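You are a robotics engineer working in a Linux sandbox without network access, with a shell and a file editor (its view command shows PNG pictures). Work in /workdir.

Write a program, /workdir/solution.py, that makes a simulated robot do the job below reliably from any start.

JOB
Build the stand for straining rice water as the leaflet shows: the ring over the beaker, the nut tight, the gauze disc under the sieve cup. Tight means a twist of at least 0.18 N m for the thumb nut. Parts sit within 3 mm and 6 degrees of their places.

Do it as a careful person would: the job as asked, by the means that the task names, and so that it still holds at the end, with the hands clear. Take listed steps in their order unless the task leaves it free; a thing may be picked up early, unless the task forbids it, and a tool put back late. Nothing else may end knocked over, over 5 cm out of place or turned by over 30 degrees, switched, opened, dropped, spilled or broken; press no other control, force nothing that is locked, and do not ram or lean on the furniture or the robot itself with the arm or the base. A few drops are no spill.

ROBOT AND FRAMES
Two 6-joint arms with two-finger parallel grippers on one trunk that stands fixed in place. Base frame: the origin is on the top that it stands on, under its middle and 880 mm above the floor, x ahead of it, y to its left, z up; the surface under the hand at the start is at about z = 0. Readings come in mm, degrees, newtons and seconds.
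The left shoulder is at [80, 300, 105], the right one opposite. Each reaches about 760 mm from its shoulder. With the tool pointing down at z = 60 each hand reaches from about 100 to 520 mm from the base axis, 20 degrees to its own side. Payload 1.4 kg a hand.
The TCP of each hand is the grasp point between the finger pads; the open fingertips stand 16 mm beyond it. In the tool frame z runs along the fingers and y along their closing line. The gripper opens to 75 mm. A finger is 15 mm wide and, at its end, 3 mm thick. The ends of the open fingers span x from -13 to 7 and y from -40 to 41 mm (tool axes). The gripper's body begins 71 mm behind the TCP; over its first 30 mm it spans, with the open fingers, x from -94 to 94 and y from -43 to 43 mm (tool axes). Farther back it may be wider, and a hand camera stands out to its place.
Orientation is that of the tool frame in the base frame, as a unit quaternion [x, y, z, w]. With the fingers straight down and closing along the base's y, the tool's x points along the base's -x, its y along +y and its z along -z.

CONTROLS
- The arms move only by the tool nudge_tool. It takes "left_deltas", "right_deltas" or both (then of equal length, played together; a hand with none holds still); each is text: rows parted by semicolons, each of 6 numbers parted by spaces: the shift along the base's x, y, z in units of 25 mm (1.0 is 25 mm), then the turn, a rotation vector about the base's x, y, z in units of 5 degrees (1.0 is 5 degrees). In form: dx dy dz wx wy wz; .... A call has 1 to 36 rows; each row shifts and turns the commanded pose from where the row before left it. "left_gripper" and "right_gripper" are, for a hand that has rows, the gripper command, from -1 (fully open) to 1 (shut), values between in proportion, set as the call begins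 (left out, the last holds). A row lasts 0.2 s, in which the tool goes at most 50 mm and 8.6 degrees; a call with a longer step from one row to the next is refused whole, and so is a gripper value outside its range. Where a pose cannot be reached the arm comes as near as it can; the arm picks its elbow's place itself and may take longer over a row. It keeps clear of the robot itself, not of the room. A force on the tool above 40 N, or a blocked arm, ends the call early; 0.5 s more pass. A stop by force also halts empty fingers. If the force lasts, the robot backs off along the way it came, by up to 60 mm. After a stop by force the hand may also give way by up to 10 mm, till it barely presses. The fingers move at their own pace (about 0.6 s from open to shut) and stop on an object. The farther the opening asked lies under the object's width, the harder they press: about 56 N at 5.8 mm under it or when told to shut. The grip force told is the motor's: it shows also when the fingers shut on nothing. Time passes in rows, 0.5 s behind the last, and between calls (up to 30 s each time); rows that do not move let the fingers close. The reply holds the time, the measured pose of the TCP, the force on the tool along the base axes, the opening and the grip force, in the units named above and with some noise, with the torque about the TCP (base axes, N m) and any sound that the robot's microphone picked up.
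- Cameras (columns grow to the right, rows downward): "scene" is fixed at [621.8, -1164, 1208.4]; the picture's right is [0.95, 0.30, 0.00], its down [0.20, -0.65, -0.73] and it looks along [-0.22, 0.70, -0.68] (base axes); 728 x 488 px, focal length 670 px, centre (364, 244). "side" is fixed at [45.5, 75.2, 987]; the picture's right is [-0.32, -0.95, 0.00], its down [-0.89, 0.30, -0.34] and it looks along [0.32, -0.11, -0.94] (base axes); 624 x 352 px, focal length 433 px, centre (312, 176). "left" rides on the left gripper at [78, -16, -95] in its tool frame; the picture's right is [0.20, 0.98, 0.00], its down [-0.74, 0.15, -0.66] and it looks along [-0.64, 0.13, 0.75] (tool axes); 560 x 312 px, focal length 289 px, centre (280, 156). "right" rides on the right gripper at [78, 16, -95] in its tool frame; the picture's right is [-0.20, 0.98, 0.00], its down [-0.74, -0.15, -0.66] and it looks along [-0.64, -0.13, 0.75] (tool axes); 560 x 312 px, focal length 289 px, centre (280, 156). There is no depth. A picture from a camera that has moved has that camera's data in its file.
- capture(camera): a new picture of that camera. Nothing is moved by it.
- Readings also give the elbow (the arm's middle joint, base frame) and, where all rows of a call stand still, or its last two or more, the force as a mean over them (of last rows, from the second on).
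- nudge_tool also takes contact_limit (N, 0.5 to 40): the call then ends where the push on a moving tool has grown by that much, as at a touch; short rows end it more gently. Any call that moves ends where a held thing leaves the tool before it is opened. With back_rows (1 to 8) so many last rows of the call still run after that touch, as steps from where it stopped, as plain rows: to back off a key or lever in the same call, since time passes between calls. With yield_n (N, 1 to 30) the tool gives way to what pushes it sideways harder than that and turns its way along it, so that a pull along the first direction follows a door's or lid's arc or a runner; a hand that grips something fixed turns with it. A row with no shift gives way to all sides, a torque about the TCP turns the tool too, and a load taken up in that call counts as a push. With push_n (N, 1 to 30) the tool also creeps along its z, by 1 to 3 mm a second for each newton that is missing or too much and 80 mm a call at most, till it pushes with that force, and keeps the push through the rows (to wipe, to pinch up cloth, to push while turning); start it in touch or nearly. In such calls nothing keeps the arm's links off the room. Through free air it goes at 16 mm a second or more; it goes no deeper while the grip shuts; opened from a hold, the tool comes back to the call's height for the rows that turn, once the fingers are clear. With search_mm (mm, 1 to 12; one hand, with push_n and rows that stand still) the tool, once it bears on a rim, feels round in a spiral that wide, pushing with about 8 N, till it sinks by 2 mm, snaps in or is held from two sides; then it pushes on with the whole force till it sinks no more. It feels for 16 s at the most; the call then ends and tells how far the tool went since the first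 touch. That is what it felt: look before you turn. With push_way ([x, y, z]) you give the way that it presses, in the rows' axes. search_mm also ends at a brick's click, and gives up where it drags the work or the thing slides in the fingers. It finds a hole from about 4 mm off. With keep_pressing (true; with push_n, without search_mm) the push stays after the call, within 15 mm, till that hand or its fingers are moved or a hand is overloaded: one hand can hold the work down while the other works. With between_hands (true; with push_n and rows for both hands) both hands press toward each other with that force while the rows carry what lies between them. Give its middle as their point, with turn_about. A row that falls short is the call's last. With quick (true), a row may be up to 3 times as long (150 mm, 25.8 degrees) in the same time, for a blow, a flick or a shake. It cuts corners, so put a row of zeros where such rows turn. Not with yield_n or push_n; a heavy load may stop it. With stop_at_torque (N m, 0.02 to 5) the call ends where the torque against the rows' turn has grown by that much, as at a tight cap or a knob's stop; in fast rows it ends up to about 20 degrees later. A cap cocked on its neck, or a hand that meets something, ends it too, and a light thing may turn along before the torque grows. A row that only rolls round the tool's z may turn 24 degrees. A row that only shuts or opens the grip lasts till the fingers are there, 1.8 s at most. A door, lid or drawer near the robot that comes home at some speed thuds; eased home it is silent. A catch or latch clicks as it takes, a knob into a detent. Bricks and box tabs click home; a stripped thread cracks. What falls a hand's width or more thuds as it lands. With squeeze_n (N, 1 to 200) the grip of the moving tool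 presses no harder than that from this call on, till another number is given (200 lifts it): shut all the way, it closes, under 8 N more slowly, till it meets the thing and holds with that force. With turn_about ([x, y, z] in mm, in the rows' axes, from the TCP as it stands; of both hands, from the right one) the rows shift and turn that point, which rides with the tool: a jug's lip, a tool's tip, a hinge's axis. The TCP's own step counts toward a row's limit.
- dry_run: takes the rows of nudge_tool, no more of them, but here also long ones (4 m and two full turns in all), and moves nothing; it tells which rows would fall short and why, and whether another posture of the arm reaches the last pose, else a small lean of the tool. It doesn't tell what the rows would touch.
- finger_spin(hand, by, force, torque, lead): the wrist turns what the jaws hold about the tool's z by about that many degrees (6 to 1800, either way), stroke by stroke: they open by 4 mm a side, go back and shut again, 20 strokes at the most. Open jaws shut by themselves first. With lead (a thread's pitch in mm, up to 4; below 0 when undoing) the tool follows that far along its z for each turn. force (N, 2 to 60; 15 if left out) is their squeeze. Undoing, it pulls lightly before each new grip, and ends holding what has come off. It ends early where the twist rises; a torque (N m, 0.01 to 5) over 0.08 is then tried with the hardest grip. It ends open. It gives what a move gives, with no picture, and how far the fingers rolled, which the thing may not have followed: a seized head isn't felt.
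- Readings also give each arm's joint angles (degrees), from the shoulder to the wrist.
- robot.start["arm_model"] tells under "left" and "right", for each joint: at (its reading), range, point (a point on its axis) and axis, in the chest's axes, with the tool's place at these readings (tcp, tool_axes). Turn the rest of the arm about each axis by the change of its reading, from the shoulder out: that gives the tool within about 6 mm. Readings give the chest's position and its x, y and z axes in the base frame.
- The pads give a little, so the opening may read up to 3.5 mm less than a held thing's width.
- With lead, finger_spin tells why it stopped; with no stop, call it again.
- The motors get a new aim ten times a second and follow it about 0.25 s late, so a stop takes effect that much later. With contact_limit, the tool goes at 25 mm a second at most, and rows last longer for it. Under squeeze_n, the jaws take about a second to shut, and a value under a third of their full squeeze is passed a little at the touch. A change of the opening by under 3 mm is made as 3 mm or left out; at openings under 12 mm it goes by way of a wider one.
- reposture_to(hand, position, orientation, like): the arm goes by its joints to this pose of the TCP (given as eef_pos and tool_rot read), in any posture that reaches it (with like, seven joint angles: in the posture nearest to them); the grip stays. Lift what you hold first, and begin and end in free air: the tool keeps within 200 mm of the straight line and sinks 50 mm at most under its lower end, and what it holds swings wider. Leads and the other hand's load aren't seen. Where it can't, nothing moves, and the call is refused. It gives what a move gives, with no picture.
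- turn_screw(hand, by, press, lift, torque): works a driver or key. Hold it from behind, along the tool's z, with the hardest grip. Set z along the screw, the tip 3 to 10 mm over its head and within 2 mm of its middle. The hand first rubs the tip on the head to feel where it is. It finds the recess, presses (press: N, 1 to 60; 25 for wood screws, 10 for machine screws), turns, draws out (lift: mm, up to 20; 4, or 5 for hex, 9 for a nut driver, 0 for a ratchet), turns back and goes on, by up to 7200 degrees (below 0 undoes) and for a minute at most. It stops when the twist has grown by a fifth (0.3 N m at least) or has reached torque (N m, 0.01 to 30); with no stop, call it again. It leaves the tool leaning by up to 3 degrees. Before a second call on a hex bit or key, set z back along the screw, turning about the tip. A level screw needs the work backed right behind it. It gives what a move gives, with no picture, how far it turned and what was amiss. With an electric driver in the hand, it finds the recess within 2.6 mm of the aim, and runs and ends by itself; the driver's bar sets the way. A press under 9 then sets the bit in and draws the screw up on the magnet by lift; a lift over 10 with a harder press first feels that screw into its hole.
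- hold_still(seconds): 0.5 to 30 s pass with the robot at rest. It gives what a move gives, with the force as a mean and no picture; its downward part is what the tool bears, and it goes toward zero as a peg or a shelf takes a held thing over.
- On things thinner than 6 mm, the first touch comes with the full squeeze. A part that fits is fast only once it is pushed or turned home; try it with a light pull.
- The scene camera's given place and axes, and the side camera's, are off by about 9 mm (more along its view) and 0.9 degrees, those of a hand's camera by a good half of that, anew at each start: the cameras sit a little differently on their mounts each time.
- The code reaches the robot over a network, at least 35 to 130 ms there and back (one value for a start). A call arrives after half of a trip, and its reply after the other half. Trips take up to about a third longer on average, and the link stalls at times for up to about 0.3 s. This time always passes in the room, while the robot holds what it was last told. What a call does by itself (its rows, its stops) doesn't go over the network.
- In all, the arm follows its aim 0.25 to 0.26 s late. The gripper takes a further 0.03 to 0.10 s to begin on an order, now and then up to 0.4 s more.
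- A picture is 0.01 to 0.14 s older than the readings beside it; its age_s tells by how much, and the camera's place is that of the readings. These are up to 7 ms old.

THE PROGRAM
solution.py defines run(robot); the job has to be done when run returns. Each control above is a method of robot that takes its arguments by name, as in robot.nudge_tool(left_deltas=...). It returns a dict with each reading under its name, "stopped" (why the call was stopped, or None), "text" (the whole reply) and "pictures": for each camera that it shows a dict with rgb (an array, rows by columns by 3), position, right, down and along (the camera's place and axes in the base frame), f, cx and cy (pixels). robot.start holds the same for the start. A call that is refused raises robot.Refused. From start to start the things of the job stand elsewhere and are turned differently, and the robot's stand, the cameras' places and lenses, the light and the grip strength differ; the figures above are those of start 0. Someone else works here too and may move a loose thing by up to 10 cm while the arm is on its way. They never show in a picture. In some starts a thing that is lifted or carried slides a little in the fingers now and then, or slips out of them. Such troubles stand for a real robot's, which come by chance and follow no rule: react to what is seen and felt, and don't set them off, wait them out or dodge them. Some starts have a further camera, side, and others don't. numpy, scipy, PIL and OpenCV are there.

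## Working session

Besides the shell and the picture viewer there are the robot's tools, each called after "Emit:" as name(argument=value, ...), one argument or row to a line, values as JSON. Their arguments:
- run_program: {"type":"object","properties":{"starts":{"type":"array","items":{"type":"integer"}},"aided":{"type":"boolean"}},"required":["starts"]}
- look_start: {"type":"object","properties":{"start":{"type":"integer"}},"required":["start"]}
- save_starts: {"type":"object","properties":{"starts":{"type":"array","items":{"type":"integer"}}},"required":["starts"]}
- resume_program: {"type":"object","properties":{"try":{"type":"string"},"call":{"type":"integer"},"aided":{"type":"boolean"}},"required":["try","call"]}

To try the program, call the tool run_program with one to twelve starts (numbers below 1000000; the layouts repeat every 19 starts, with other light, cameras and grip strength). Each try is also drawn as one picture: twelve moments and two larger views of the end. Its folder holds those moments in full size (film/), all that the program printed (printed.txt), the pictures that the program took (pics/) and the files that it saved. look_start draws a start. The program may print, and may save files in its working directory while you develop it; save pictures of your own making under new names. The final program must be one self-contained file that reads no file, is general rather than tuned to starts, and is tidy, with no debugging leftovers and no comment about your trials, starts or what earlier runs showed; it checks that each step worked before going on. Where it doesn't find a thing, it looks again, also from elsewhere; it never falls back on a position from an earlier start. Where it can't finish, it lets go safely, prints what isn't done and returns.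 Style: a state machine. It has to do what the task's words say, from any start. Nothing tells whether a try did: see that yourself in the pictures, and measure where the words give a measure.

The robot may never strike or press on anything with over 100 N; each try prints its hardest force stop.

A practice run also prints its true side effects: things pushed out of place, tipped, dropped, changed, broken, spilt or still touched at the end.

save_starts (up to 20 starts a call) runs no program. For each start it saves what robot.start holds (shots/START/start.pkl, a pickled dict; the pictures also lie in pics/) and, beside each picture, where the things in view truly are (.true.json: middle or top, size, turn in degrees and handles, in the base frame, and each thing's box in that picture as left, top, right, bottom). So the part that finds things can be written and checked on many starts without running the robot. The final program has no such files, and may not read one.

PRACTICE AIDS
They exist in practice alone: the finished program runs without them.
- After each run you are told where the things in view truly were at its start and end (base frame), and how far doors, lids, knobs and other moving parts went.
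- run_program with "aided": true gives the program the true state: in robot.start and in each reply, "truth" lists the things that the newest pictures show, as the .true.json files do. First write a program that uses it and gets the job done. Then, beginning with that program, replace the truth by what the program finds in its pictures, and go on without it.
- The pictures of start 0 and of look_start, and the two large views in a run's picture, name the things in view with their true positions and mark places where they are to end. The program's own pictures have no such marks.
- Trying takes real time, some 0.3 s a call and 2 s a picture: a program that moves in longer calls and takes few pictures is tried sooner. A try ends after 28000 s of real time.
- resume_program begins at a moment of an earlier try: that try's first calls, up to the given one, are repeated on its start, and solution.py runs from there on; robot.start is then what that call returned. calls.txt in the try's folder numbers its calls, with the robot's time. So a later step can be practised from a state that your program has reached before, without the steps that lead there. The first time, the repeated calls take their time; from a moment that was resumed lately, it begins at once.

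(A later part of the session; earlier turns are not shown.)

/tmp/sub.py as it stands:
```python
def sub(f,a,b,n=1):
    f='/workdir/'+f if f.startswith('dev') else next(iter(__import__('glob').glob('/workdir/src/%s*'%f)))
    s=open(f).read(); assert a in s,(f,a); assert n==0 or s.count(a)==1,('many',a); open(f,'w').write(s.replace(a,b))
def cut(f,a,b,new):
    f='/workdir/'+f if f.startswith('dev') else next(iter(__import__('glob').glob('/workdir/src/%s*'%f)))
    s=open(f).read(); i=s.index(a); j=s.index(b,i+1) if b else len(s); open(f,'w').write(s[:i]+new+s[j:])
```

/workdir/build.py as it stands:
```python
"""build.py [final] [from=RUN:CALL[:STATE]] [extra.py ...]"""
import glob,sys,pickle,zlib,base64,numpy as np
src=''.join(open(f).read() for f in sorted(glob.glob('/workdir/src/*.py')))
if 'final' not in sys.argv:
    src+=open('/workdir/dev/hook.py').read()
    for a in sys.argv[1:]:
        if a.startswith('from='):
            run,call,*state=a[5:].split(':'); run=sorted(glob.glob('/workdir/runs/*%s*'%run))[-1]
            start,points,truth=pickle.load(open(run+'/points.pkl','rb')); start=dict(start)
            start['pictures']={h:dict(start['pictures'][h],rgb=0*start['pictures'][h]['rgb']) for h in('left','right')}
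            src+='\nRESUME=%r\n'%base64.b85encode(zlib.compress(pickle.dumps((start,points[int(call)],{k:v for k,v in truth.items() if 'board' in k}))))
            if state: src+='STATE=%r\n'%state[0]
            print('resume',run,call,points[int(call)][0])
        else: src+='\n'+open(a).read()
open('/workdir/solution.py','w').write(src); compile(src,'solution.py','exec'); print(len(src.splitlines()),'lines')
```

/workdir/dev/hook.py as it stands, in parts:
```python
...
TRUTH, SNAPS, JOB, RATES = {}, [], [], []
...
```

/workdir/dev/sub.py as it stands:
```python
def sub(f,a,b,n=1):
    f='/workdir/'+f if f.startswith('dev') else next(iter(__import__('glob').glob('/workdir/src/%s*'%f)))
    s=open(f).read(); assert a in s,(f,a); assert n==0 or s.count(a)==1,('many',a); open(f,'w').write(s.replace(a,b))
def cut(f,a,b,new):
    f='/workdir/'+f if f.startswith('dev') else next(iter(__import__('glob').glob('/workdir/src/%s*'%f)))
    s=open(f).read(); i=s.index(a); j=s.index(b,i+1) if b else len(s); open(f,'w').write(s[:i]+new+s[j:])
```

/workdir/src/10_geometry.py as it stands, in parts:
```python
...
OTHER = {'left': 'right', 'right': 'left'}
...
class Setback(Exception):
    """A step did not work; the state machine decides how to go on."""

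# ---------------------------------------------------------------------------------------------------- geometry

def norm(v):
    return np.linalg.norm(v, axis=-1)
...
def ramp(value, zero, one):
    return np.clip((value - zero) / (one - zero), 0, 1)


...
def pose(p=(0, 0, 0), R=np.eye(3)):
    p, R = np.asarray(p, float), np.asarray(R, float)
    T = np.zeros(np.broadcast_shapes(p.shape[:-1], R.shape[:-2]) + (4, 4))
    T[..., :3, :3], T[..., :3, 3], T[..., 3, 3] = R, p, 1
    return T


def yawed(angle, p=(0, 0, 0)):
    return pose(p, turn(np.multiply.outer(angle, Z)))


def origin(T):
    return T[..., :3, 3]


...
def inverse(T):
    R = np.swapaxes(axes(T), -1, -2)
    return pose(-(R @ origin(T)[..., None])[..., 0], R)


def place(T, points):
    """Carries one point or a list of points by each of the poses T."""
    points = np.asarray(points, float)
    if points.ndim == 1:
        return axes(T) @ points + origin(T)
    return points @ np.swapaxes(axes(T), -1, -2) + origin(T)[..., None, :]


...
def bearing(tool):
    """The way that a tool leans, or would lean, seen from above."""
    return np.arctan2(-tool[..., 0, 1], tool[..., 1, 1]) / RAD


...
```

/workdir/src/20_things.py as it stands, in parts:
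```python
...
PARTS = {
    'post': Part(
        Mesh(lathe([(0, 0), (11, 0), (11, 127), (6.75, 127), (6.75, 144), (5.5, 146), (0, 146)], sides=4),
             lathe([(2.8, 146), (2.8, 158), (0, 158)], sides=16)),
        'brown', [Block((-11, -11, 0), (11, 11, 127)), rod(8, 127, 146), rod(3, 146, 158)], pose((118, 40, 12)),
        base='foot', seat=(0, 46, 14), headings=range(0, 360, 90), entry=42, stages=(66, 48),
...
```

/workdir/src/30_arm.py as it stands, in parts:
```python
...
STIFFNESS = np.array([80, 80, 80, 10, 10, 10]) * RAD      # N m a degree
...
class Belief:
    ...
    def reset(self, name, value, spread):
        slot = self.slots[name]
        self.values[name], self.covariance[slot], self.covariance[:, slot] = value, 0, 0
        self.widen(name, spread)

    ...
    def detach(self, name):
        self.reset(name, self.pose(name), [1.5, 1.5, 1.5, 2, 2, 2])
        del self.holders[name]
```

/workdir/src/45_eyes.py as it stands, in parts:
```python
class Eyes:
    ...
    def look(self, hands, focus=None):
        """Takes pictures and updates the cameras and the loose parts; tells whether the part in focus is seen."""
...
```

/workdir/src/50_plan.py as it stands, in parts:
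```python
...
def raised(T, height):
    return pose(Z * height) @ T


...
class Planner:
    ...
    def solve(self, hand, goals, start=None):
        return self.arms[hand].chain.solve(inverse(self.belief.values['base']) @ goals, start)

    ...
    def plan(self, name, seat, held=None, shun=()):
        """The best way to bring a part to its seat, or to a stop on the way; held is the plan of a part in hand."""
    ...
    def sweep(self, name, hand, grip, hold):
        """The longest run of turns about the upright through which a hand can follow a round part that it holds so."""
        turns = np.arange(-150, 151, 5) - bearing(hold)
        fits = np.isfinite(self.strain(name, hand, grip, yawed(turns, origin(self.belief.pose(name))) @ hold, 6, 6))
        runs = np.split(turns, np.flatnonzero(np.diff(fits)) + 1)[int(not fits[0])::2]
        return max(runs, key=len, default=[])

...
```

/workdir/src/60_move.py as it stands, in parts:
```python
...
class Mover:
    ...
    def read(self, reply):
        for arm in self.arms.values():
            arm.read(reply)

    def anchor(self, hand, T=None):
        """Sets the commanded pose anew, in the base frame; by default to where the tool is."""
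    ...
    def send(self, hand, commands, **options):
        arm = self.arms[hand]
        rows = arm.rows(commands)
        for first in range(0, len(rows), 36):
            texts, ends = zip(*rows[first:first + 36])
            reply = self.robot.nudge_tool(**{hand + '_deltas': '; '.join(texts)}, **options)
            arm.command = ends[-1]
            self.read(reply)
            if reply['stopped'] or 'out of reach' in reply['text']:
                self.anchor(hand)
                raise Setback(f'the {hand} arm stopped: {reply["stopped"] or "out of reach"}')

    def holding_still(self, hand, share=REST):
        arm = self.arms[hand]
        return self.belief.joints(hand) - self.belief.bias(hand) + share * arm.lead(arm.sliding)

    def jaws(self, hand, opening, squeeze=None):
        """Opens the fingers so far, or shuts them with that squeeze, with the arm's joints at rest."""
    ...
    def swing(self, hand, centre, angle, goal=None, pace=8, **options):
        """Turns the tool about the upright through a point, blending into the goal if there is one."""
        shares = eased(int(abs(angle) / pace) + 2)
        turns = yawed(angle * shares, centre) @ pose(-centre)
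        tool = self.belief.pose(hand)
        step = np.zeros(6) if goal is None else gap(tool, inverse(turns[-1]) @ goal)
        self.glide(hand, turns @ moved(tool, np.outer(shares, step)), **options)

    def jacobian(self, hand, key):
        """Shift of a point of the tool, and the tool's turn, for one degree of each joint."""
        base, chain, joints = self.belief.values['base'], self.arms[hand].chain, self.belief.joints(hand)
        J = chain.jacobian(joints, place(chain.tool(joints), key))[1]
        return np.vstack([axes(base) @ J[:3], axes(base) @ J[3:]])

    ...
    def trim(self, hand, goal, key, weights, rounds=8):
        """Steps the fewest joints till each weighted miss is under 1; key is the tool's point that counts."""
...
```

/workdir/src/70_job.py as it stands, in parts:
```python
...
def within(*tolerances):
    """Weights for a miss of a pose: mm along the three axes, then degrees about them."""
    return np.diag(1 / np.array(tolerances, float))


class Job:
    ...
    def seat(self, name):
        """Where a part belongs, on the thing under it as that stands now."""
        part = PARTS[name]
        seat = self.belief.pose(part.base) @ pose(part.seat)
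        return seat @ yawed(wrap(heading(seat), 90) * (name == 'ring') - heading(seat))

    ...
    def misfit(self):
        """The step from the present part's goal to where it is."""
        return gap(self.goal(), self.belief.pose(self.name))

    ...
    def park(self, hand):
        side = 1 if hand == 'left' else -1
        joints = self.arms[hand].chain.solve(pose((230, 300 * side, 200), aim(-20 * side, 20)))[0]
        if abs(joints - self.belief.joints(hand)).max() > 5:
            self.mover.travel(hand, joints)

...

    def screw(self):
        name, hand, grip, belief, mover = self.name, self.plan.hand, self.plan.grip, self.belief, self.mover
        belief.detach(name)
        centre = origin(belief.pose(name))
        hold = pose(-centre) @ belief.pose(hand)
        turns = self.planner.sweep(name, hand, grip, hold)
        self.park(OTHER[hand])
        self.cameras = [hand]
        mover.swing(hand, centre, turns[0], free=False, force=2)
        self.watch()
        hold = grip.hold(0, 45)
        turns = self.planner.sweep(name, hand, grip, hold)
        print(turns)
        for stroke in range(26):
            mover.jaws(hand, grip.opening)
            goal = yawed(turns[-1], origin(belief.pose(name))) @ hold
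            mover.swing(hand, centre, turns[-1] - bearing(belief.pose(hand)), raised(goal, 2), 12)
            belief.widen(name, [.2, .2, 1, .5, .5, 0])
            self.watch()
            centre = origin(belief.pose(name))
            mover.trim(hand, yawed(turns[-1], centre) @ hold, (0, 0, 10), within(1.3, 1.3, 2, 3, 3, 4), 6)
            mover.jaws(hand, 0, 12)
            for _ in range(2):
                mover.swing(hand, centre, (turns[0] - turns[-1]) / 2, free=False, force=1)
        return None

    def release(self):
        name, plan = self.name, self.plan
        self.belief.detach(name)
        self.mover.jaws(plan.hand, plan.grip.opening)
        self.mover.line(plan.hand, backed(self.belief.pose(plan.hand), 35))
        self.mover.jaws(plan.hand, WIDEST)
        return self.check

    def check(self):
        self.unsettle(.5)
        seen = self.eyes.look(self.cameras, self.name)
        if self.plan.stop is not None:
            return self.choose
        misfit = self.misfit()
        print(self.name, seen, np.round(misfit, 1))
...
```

```bash
cd /workdir && ./L 014 0 999 200 | grep -E "swing -|look|STOP|SOUND" | sed 's/|.*//; s/look l nut//; s/lag.* \([-0-9.]*\) \([-0-9.]*\)\] w/J56 \1 \2 w/' | cut -c1-130
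```

```text
 2 swing -55 to -84.0 tcp [-0.53 0.29 11.81] F [-4.5 1.8 -1.9] T [-0.02 -0.03 0.06] J56 -0.56 -2.04 w 26.5
 3  True at [20.4 45.7 179.1 0.3 -0.1 0] TRUE [21 45 187] t0 y-100.0 err [-0.7 0.6 0.1] t0 
 7  True at [20.1 45.8 178.7 0.3 0.3 0] TRUE [20 45 187] t0 y-101.0 err [0.2 0.7 -0.3] t0 
 10 swing -62 to -37.4 tcp [0.03 0.42 12.02] F [1.6 -2.4 1.6] T [-0.01 0.07 0.1] J56 -1.15 -1.56 w 27.3
 11 swing -62 to -99.3 tcp [0.82 0.97 10.53] F [-3.1 -0.2 -0.3] T [-0.01 -0.01 0.07] J56 -0.37 -1.7 w 27.3
 15  True at [20 45.4 178.5 0.5 0.3 0] TRUE [20 44 187] t1 y135.0 err [0 1.3 -0.5] t1 
 19 swing -62 to -36.9 tcp [-0.19 1.35 8.59] F [2 -2 2.1] T [0.01 0.11 0.04] J56 -0.75 -1.45 w 27.3
 20 swing -62 to -99.0 tcp [0.98 0.94 7.2] F [-3 0 -0.4] T [-0.04 -0.01 0.05] J56 -0.46 -1.65 w 27.1
 24  True at [19.6 44.8 178.2 0.5 0.2 0] TRUE [20 45 186] t0 y11.0 err [-0.4 -0.2 0.2] t1 
 27 swing -62 to -37.0 tcp [0.51 1.3 11.47] F [1.7 -2.3 3.4] T [0.01 0.06 0.06] J56 -1.33 -1.86 w 26.7
 28 swing -62 to -99.0 tcp [0.68 2.2 10.15] F [-4.9 0.5 -0.6] T [0.04 0.02 0.05] J56 -0.8 -1.52 w 26.7
 32  True at [19.1 44.5 178 0.4 0 0] TRUE [20 45 186] t0 y-113.0 err [-0.9 -0.5 0] t0 
 36 swing -62 to -36.8 tcp [-0.79 3.43 10.02] F [1.1 -1.9 2.7] T [0 0.08 0.1] J56 -1.01 -1.46 w 26.7
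 37 swing -62 to -98.6 tcp [2.21 4.08 9.18] F [-5 -0.5 0.1] T [0.05 -0.02 0.05] J56 -0.82 -1.81 w 26.7
 41  True at [18.8 44.4 177.7 0.3 0.1 0] TRUE [20 45 185] t0 y125.0 err [-1.2 -0.6 0.7] t0 
 46 swing -62 to -36.6 tcp [-0.09 2.67 11.6] F [0.8 -1.4 1.7] T [0.05 0.1 0.06] J56 -1.33 -1.59 w 26.7
 47 swing -62 to -98.4 tcp [1.97 4.02 10.14] F [-3.7 0.3 0.4] T [0.04 -0.05 0.03] J56 -0.81 -1.62 w 26.7
 51  True at [18.5 44.2 177.4 0.3 0 0.1] TRUE [20 45 185] t0 y6.0 err [-1.5 -0.8 0.4] t0 
 55 swing -62 to -36.0 tcp [0.3 2.4 11.01] F [1.8 -1.2 2.3] T [0 0.06 0.1] J56 -1.71 -1.86 w 26.9
 56 swing -62 to -97.5 tcp [2.19 3.66 10.05] F [-3.5 0.8 0.5] T [-0.01 -0.03 0.07] J56 -1.04 -2.05 w 26.7
 60  True at [18.4 44.3 177.2 0.2 -0.1 0.2] TRUE [20 45 185] t0 y-114.0 err [-1.6 -0.7 0.2] t0 
 64 swing -62 to -35.9 tcp [0.71 2.42 11.41] F [1.4 -0.9 2.8] T [0.02 0.07 0.09] J56 -1.63 -1.72 w 26.7
 65 swing -62 to -97.4 tcp [2.6 3.37 10.06] F [-4.5 1 -0.4] T [0.02 -0.02 0.05] J56 -0.86 -1.99 w 26.7
 69  True at [18.3 44.4 176.9 0.1 0 0.2] TRUE [20 45 184] t0 y126.0 err [-1.7 -0.7 0.9] t0 
 72 swing -62 to -37.5 tcp [0.47 2.41 12.16] F [1.6 -1.6 2.6] T [0.04 0.06 0.07] J56 -1.11 -1.29 w 26.9
 73 swing -62 to -99.0 tcp [3.04 2.7 10.78] F [-4 0.6 -0.1] T [0 -0.05 0.07] J56 -1.06 -2.14 w 26.9
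 77  True at [18.2 44.1 176.5 0.1 0.1 0.4] TRUE [20 45 184] t0 y3.0 err [-1.8 -0.9 0.5] t0 
 81 swing -62 to -36.0 tcp [-0.08 2.52 8.89] F [2.2 -1.8 2.5] T [-0.02 0.06 0.09] J56 -1.62 -2.05 w 27.3
 82 swing -62 to -97.2 tcp [2.25 4.09 7.66] F [-2.7 -0.1 -0.7] T [0.06 0.01 0.05] J56 -1.03 -2.37 w 26.9
 86  True at [18 43.9 176.3 0.1 0.2 0.2] TRUE [20 45 184] t1 y-113.0 err [-1.9 -1.1 0.3] t0 
 90 swing -62 to -36.2 tcp [-0.5 3.61 9.82] F [1.6 -1.2 3] T [0.05 0.07 0.08] J56 -1.36 -1.57 w 26.7
 91 swing -62 to -97.7 tcp [2.9 4.61 8.81] F [-3.5 0.5 -0.1] T [0.03 -0.06 0.03] J56 -1.03 -2.11 w 26.7
 95  True at [18 44 175.9 0 0.3 0.2] TRUE [20 45 183] t0 y126.0 err [-2 -1 0.9] t0 
 98 swing -62 to -36.5 tcp [0.06 3.6 11.94] F [2 -1.3 2.5] T [0.04 0.06 0.08] J56 -1.24 -1.61 w 26.7
 99 swing -62 to -98.2 tcp [2.39 4.6 10.57] F [-4.2 1.3 0.4] T [0.04 -0.07 0.03] J56 -1.02 -1.8 w 26.7
103  True at [17.8 44.2 175.5 -0.1 0.3 0.2] TRUE [20 46 183] t0 y5.0 err [-2.1 -1.7 0.5] t0 
108 swing -62 to -35.9 tcp [0.27 2.96 10.24] F [1.5 -0.2 2.4] T [0.04 0.03 0.07] J56 -1.59 -1.89 w 26.7
109 swing -62 to -97.4 tcp [2.45 4.37 8.58] F [-4.2 -0.3 -0.4] T [0.04 -0.07 0.08] J56 -1.16 -1.92 w 26.7
113  True at [17.8 44.2 175.2 -0.3 0.3 0.1] TRUE [20 46 183] t0 y-114.0 err [-2.2 -1.7 0.2] t0 
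116 swing -62 to -36.7 tcp [-0.32 4.25 12.93] F [1.1 -1.6 1.7] T [0.07 0.05 0.04] J56 -1.4 -1.59 w 26.7
117 swing -62 to -98.1 tcp [3.25 5.13 11.22] F [-4.6 0.6 -0.1] T [0.08 -0.1 0.02] J56 -0.95 -2.19 w 26.7
121  True at [18 44.3 174.9 -0.2 0.3 0.4] TRUE [20 46 182] t0 y126.0 err [-2 -1.6 0.9] t0 
126 swing -62 to -36.2 tcp [0.22 2.46 10.86] F [2.5 -1.4 3] T [0 0.11 0.08] J56 -1.76 -1.78 w 26.7
127 swing -62 to -97.8 tcp [2.45 3.26 9.1] F [-2.9 0.9 0.4] T [0.03 -0.08 0.06] J56 -0.92 -1.97 w 26.7
131  True at [18.1 44 174.5 -0.1 0.2 0.4] TRUE [20 45 182] t0 y6.0 err [-1.9 -1 0.5] t0 
137 swing -62 to -36.7 tcp [0.59 2.27 9.34] F [1 -1.4 2.5] T [-0.04 0.06 0.06] J56 -1.31 -1.79 w 26.9
138 swing -62 to -97.9 tcp [2.06 2.41 8.06] F [-2.3 0.3 0.3] T [0.03 -0.06 0.07] J56 -1.01 -2.51 w 26.9
142  True at [17.9 44 174.3 0.1 0.3 0.3] TRUE [20 45 182] t1 y-114.0 err [-2.1 -1.1 0.3] t0 
145 swing -62 to -35.9 tcp [0.1 3.45 11.46] F [0.6 -2 2.1] T [0.03 -0.02 0.08] J56 -1.51 -1.83 w 26.7
146 swing -62 to -97.3 tcp [2.82 3.93 10.03] F [-4.3 0.4 0.3] T [0.04 -0.06 0.07] J56 -1.17 -2.21 w 26.7
150  True at [18 43.9 173.9 0 0.2 0.6] TRUE [20 45 181] t0 y127.0 err [-2 -1.1 0.9] t0 
154 swing -62 to -35.0 tcp [0 3.61 11.04] F [1.1 -2.1 1.8] T [0.05 0.05 0.08] J56 -1.57 -1.8 w 26.9
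155 swing -62 to -96.4 tcp [2.66 4.02 9.81] F [-3.2 0.9 -0.5] T [0.06 -0.05 0.01] J56 -1.02 -2.24 w 26.9
159  True at [17.9 44 173.4 0.2 0.2 0.5] TRUE [20 45 181] t0 y8.0 err [-2.1 -1.1 0.4] t0 
163 swing -62 to -34.2 tcp [0.52 2.95 10.53] F [2.3 -1.9 3] T [0.02 0.02 0.25] J56 -2.48 -2.81 w 26.9
164 swing -62 to -95.5 tcp [2.65 3.1 9.18] F [-3.8 1.3 -0.6] T [0.02 -0.1 0.17] J56 -1.44 -2.38 w 26.9
168  True at [17.9 44.3 173.3 0.1 0.3 0.5] TRUE [20 46 181] t0 y-50.0 err [-2.1 -1.7 0.3] t0 
172 swing -62 to -35.6 tcp [-5.33 6.25 9.9] F [-1.2 1 3.2] T [-0.02 -0.04 0.04] J56 -1.65 -1.3 w 24.8
173 STOPPED stopped in row 5 (left hand): the held thing left the tool; the commanded pose is now the measured one
```

```bash
cd /workdir && python3 - <<'E'
exec(open('/workdir/dev/sub.py').read())
sub('60',"""                self.anchor(hand)
                raise Setback(f'the {hand} arm stopped: {reply["stopped"] or "out of reach"}')
""","""                self.anchor(hand)
                if 'stop_at_torque' in options and 'torque' in (reply['stopped'] or ''):
                    raise Resistance
                raise Setback(f'the {hand} arm stopped: {reply["stopped"] or "out of reach"}')
""")
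sub('10',"""

# ---------------------------------------------------------------------------------------------------- geometry""","""

class Resistance(Setback):
    \"\"\"A turn ended early because the twist against it rose.\"\"\"


# ---------------------------------------------------------------------------------------------------- geometry""")
sub('60',"""    def jacobian(self, hand, key):""","""    def twist(self, hand, centre, torque):
        \"\"\"Winds up the joints against a fast thing, clockwise from above; gives the twist that the motors tell.\"\"\"
        arm = self.arms[hand]
        J = self.jacobian(hand, place(inverse(self.belief.pose(hand)), centre))
        turning = np.linalg.solve(J, np.r_[0, 0, 0, -Z])
        arm.way = np.sign(turning)
        start = self.holding_still(hand, ramp(abs(turning), 0, .2))
        self.send(hand, start - np.outer([.5, 1, 1, 1], torque * J[5] / STIFFNESS))
        return arm.wrench[5]

    def jacobian(self, hand, key):""")
cut('70',"    def screw(self):","    def release(self):",'''    def screw(self):
        """Starts the nut on its thread with the grip that carried it."""
        name, hand, belief = self.name, self.plan.hand, self.belief
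        self.park(OTHER[hand])
        self.cameras, self.strokes = [hand], 0
        belief.detach(name)
        self.turn_nut(pose(-origin(belief.pose(name))) @ belief.pose(hand), 2)
        return self.stroke

    def turn_nut(self, hold, force):
        """Turns the gripped nut as far as the hand can; tells whether it went freely."""
        hand, centre = self.plan.hand, origin(self.belief.pose(self.name))
        turns = self.planner.sweep(self.name, hand, self.plan.grip, hold)
        angle = turns[0] + bearing(hold) - bearing(self.belief.pose(hand)) if len(turns) else -15
        try:
            self.mover.swing(hand, centre, angle, free=False, force=force, stop_at_torque=.15)
        except Resistance:
            return False
        return self.arms[hand].wrench[5] < .22

    def regrip(self, share):
        """Lets go of the nut, and takes it again at a share of the hand's sweep from its clockwise end."""
        name, hand, grip, belief, mover = self.name, self.plan.hand, self.plan.grip, self.belief, self.mover
        hold, centre = grip.hold(0, 45), origin(belief.pose(name))
        turns = self.planner.sweep(name, hand, grip, hold)
        if len(turns) < 5:
            raise Setback('no room to turn it')
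        start = turns[0] + share * (turns[-1] - turns[0])
        mover.jaws(hand, grip.opening)
        mover.swing(hand, centre, start - bearing(belief.pose(hand)), raised(yawed(start, centre) @ hold, 2), 12)
        belief.reset(name, raised(self.seat(name), self.misfit()[2]), [.4, .4, .7, 1, 1, 0])
        if not self.eyes.look([hand], name):
            raise Setback('not seen on the stud')
        mover.trim(hand, yawed(start, origin(belief.pose(name))) @ hold, (0, 0, 10), within(1.3, 1.3, 1.7, 3, 3, 4), 6)
        mover.jaws(hand, 0, PARTS[name].squeeze)
        if abs(self.arms[hand].width - grip.width) > 3:
            raise Setback('missed on the stud')
        return hold

    def stroke(self):
        self.strokes += 1
        return self.stroke if self.turn_nut(self.regrip(1), 1) else self.tighten

    def tighten(self):
        hand = self.plan.hand
        self.regrip(.6)
        self.mover.jaws(hand, 0, 56)
        for torque in (.1, .15, .2, .25, .3, .3, .3, .4, .4, .5, .6, .7, .8, .9, 1):
            t = self.mover.twist(hand, origin(self.belief.pose(self.name)), torque)
            self.eyes.look([hand], self.name)
            print(torque, t, self.arms[hand].wrench, bearing(self.belief.pose(hand)), TRUTH['thumb nut']['yaw'], TRUTH['square post']['yaw'], TRUTH['stand foot']['yaw'])
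        return None

''')
E
cat > /tmp/x.py <<'E'
def setup(job): job.strokes=0; job.cameras=['left']
E
grep -n "== \|jaws l (48" runs/014_start25/log.txt | tail -5 | cut -c1-80; tail -3 runs/014_start25/calls.txt; head -3 runs/014_start25/calls.txt; python3 build.py from=013:175
```

```text
111:140 jaws l (48,) 47.9
118:148 jaws l (48,) 47.7
125:157 jaws l (48,) 47.7
132:166 jaws l (48,) 47.9
139:174 == recover ['nut'] t=670.8
347 667.7 s nudge_tool
348 670.0 s nudge_tool
349 670.8 s reposture_to
1 1.3 s reposture_to
2 2.6 s reposture_to
3 2.6 s capture
resume /workdir/runs/013_start25 175 screw
1849 lines
```

Emit:
resume_program(
  try="013_start25",
  call=175,
  aided=true,
)

```text
start 25: the program ran to its end; ended at 655 s after 177 calls; force stops 0; side effects: ss nut is still touched; picture: runs/015_start25/film.png
truly, at the start (base frame, mm): square post middle [503.0, 35.0, 91.0], turned -90.0 degrees; measuring beaker middle [260.0, 138.0, 55.0], turned 158.0 degrees; ring arm middle [285.0, -5.0, 30.0], turned -90.0 degrees; filter cone middle [490.0, 150.0, 60.0], turned -90.0 degrees; gauze disc middle [386.0, 133.0, 21.0], turned -54.0 degrees; sieve cup middle [415.0, -157.0, 29.0], turned 0.0 degrees; sieve lid middle [285.0, -157.0, 28.0], turned -90.0 degrees; thumb nut middle [524.0, -59.0, 20.0], turned -45.0 degrees; saucepan middle [353.0, -321.0, 42.0], turned -175.0 degrees; kitchen scale middle [290.0, 315.0, 9.0], turned -88.0 degrees; kitchen scale tare button middle [206.0, 257.0, 19.0], slid to -0.0 (shut 0.0, open 2.0); plastic jar middle [455.0, 488.0, 309.0], turned -90.0 degrees; steel bowl middle [325.0, -565.0, 26.0], turned -90.0 degrees; stand foot middle [405.0, -5.0, 40.0], turned -90.0 degrees; strainer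 parts board middle [385.0, -5.0, 35.0], turned -90.0 degrees; strainer leaflet middle [664.0, 85.0, 133.0], turned -92.0 degrees
truly, at the end (base frame, mm): square post middle [405.0, 40.0, 105.0], turned -90.0 degrees; measuring beaker middle [404.0, -33.0, 69.0], turned 156.0 degrees; ring arm middle [403.0, -11.0, 162.0], turned -91.0 degrees; filter cone middle [490.0, 150.0, 60.0], turned -90.0 degrees; gauze disc middle [386.0, 133.0, 21.0], turned -54.0 degrees; sieve cup middle [415.0, -157.0, 29.0], turned 0.0 degrees; sieve lid middle [285.0, -157.0, 28.0], turned -90.0 degrees; thumb nut middle [403.0, 38.0, 181.0], turned 56.0 degrees; stand foot middle [405.0, -5.0, 40.0], turned -90.0 degrees; strainer parts board middle [385.0, -5.0, 35.0], turned -90.0 degrees; saucepan middle [353.0, -321.0, 42.0], turned -175.0 degrees; strainer leaflet middle [664.0, 85.0, 133.0], turned -92.0 degrees; steel bowl middle [325.0, -565.0, 26.0], turned -90.0 degrees; kitchen scale tare button middle [206.0, 257.0, 19.0], slid to -0.0 (shut 0.0, open 2.0); kitchen scale middle [290.0, 315.0, 9.0], turned -88.0 degrees; steel tumbler middle [485.0, -635.0, 48.0], turned -90.0 degrees
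truly, parts that move: kitchen scale tare button slides from 0 (shut) to 2 (open) mm: -0 at the start, -0 to -0 on the way, -0 at the end
0.1 0.05 [ 1.6 -1.6  1.4  0.1  0.1  0.1] -24.90482888060498 80.0 -90.0 -90.0
0.15 0.05 [ 0.3 -1.5  1.2  0.1  0.1  0.1] -25.479703891309875 80.0 -91.0 -90.0
0.2 0.08 [ 0.3 -2.2  2.4  0.1  0.1  0.1] -26.42507481791771 79.0 -91.0 -90.0
0.25 0.08 [-0.3 -0.8  1.3  0.   0.   0.1] -27.570866232426912 78.0 -90.0 -90.0
0.3 0.06 [-0.5 -1.1  3.  -0.1  0.   0.1] -28.801755616226963 77.0 -90.0 -90.0
0.3 0.12 [ 0.5  0.4  2.4 -0.1  0.1  0.1] -29.908402177946947 75.0 -90.0 -90.0
0.3 0.08 [ 0.4 -0.4  1.5 -0.1  0.1  0.1] -30.92061909448188 74.0 -90.0 -90.0
0.4 0.05 [ 1.7  0.   1.7 -0.1  0.   0.1] -32.191744295152795 73.0 -90.0 -90.0
0.4 0.12 [ 0.9 -0.3  2.  -0.2  0.   0.1] -33.45233005726693 72.0 -90.0 -90.0
0.5 0.05 [ 0.4  1.   1.3 -0.2  0.   0.1] -35.3972354845598 70.0 -90.0 -90.0
0.6 0.12 [ 0.   1.8  2.2 -0.3  0.1  0.1] -37.47094370924652 68.0 -90.0 -90.0
0.7 0.09 [ 0.2  1.7  1.4 -0.3  0.1  0.1] -39.544563729127034 66.0 -90.0 -90.0
0.8 0.1 [-1.2  1.9  0.9 -0.4  0.1  0.1] -42.28829500421806 63.0 -90.0 -90.0
0.9 0.12 [-1.   3.5  0.4 -0.4  0.   0.1] -45.33121405260685 60.0 -90.0 -90.0
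1 0.09 [-0.4  3.   0.4 -0.4  0.1  0.1] -48.68834410133861 56.0 -90.0 -90.0
calls 178 pictures 32 cpu 8
```

```bash
cd /workdir && ./L 015 0 135 200 | grep -E "swing -|look|STOP|SOUND|== t" | sed 's/|.*//; s/look l nut//; s/lag.* \([-0-9.]*\) \([-0-9.]*\)\] w/J56 \1 \2 w/' | cut -c1-150 | tail -14; python3 - <<'E'
import pickle
C,S=pickle.load(open('/workdir/runs/015_start25/calls.pkl','rb'))
for i,(n,k,r) in enumerate(C):
    if isinstance(r,dict) and r.get('stopped'): print(i,k['left_deltas'].count(';')+1,r['text'][:520])
E
```

```text
 76 swing -125 to -99.6 tcp [-0.2 0.73 9.28] F [-3.5 0.1 -0.6] T [0 -0.04 0.06] J56 -0.34 -1.42 w 26.7
 80  True at [20.2 45.1 175.8 0.2 0.3 0] TRUE [20 45 184] t1 y-141.0 err [0.2 0.1 -0.2] t0 
 83 swing -125 to -99.3 tcp [-0.65 1 9.29] F [-3.6 -0.9 -0.5] T [0 -0.06 0.08] J56 -0.35 -1.84 w 26.7
 87  True at [20.1 45.2 175.3 0.2 0.1 0] TRUE [20 45 183] t0 y95.0 err [0.1 0.2 0.3] t0 
 92 swing -125 to -99.5 tcp [0.82 1.81 9.23] F [-2.7 0.2 -0.1] T [0.04 -0.05 0.06] J56 -0.53 -1.4 w 26.7
 96  True at [20.1 45.3 175 0.3 0.2 0] TRUE [20 45 183] t0 y-29.0 err [0.1 0.2 0] t0 
 99 swing -125 to -99.5 tcp [1.45 3.11 10.06] F [-3.9 0.3 -0.5] T [0.04 -0.03 0.08] J56 -0.41 -1.35 w 26.9
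103  True at [20.3 45 174.7 0.4 0.3 0] TRUE [20 45 183] t1 y-153.0 err [0.3 -0.1 -0.3] t0 
110 swing -125 to -99.5 tcp [0.23 1.69 8.27] F [-2.4 0.2 0.7] T [0.02 -0.06 0.05] J56 -0.69 -1.59 w 27.3
114  True at [20.1 45.2 174.4 0.2 0.1 0] TRUE [20 45 182] t0 y83.0 err [0.1 0.1 0.4] t0 
117 swing -125 to -99.6 tcp [1.33 1.43 8.09] F [-3.1 0.2 -0.8] T [-0.01 -0.07 0.04] J56 -0.64 -1.27 w 27.3
121  True at [20.2 45 174.1 0.4 0 0] TRUE [20 45 182] t1 y-42.0 err [0.2 0 0.1] t0 
126 swing -125 to -99.6 tcp [0.09 0.41 8.32] F [-3.4 0.2 0.4] T [0 0 0.03] J56 -0.52 -1.46 w 26.9
130  True at [20.3 45.2 173.8 0.4 0.1 0] TRUE [20 45 182] t1 y-166.0 err [0.3 0.1 -0.2] t0 
138 26 t: 619.2
left_eef_pos: [406.2, 50.3, 191.0]
left_tool_rot: [0.617, 0.678, -0.291, 0.273]
left_force: [1.1, -0.4, 3.8]
left_wrist_torque: [0.02, -0.19, -0.09]
left_gripper_width: 26.9
left_grip_force: 26.0
left_joint angles: [24.4, 18.6, 0.0, 74.2, 62.6, 48.6, -50.7]
left_elbow: [154.9, 257.0, 355.0]
right_eef_pos: [232.7, -299.7, 200.5]
right_tool_rot: [-0.192, 0.964, 0.032, 0.183]
right_force: [1.2, -0.2, -0.7]
right_wrist_torque: [0.01, 0.04, 0.01]
right_gripper_width: 74.8
right_grip_force: 0.1
right_joint angle
```

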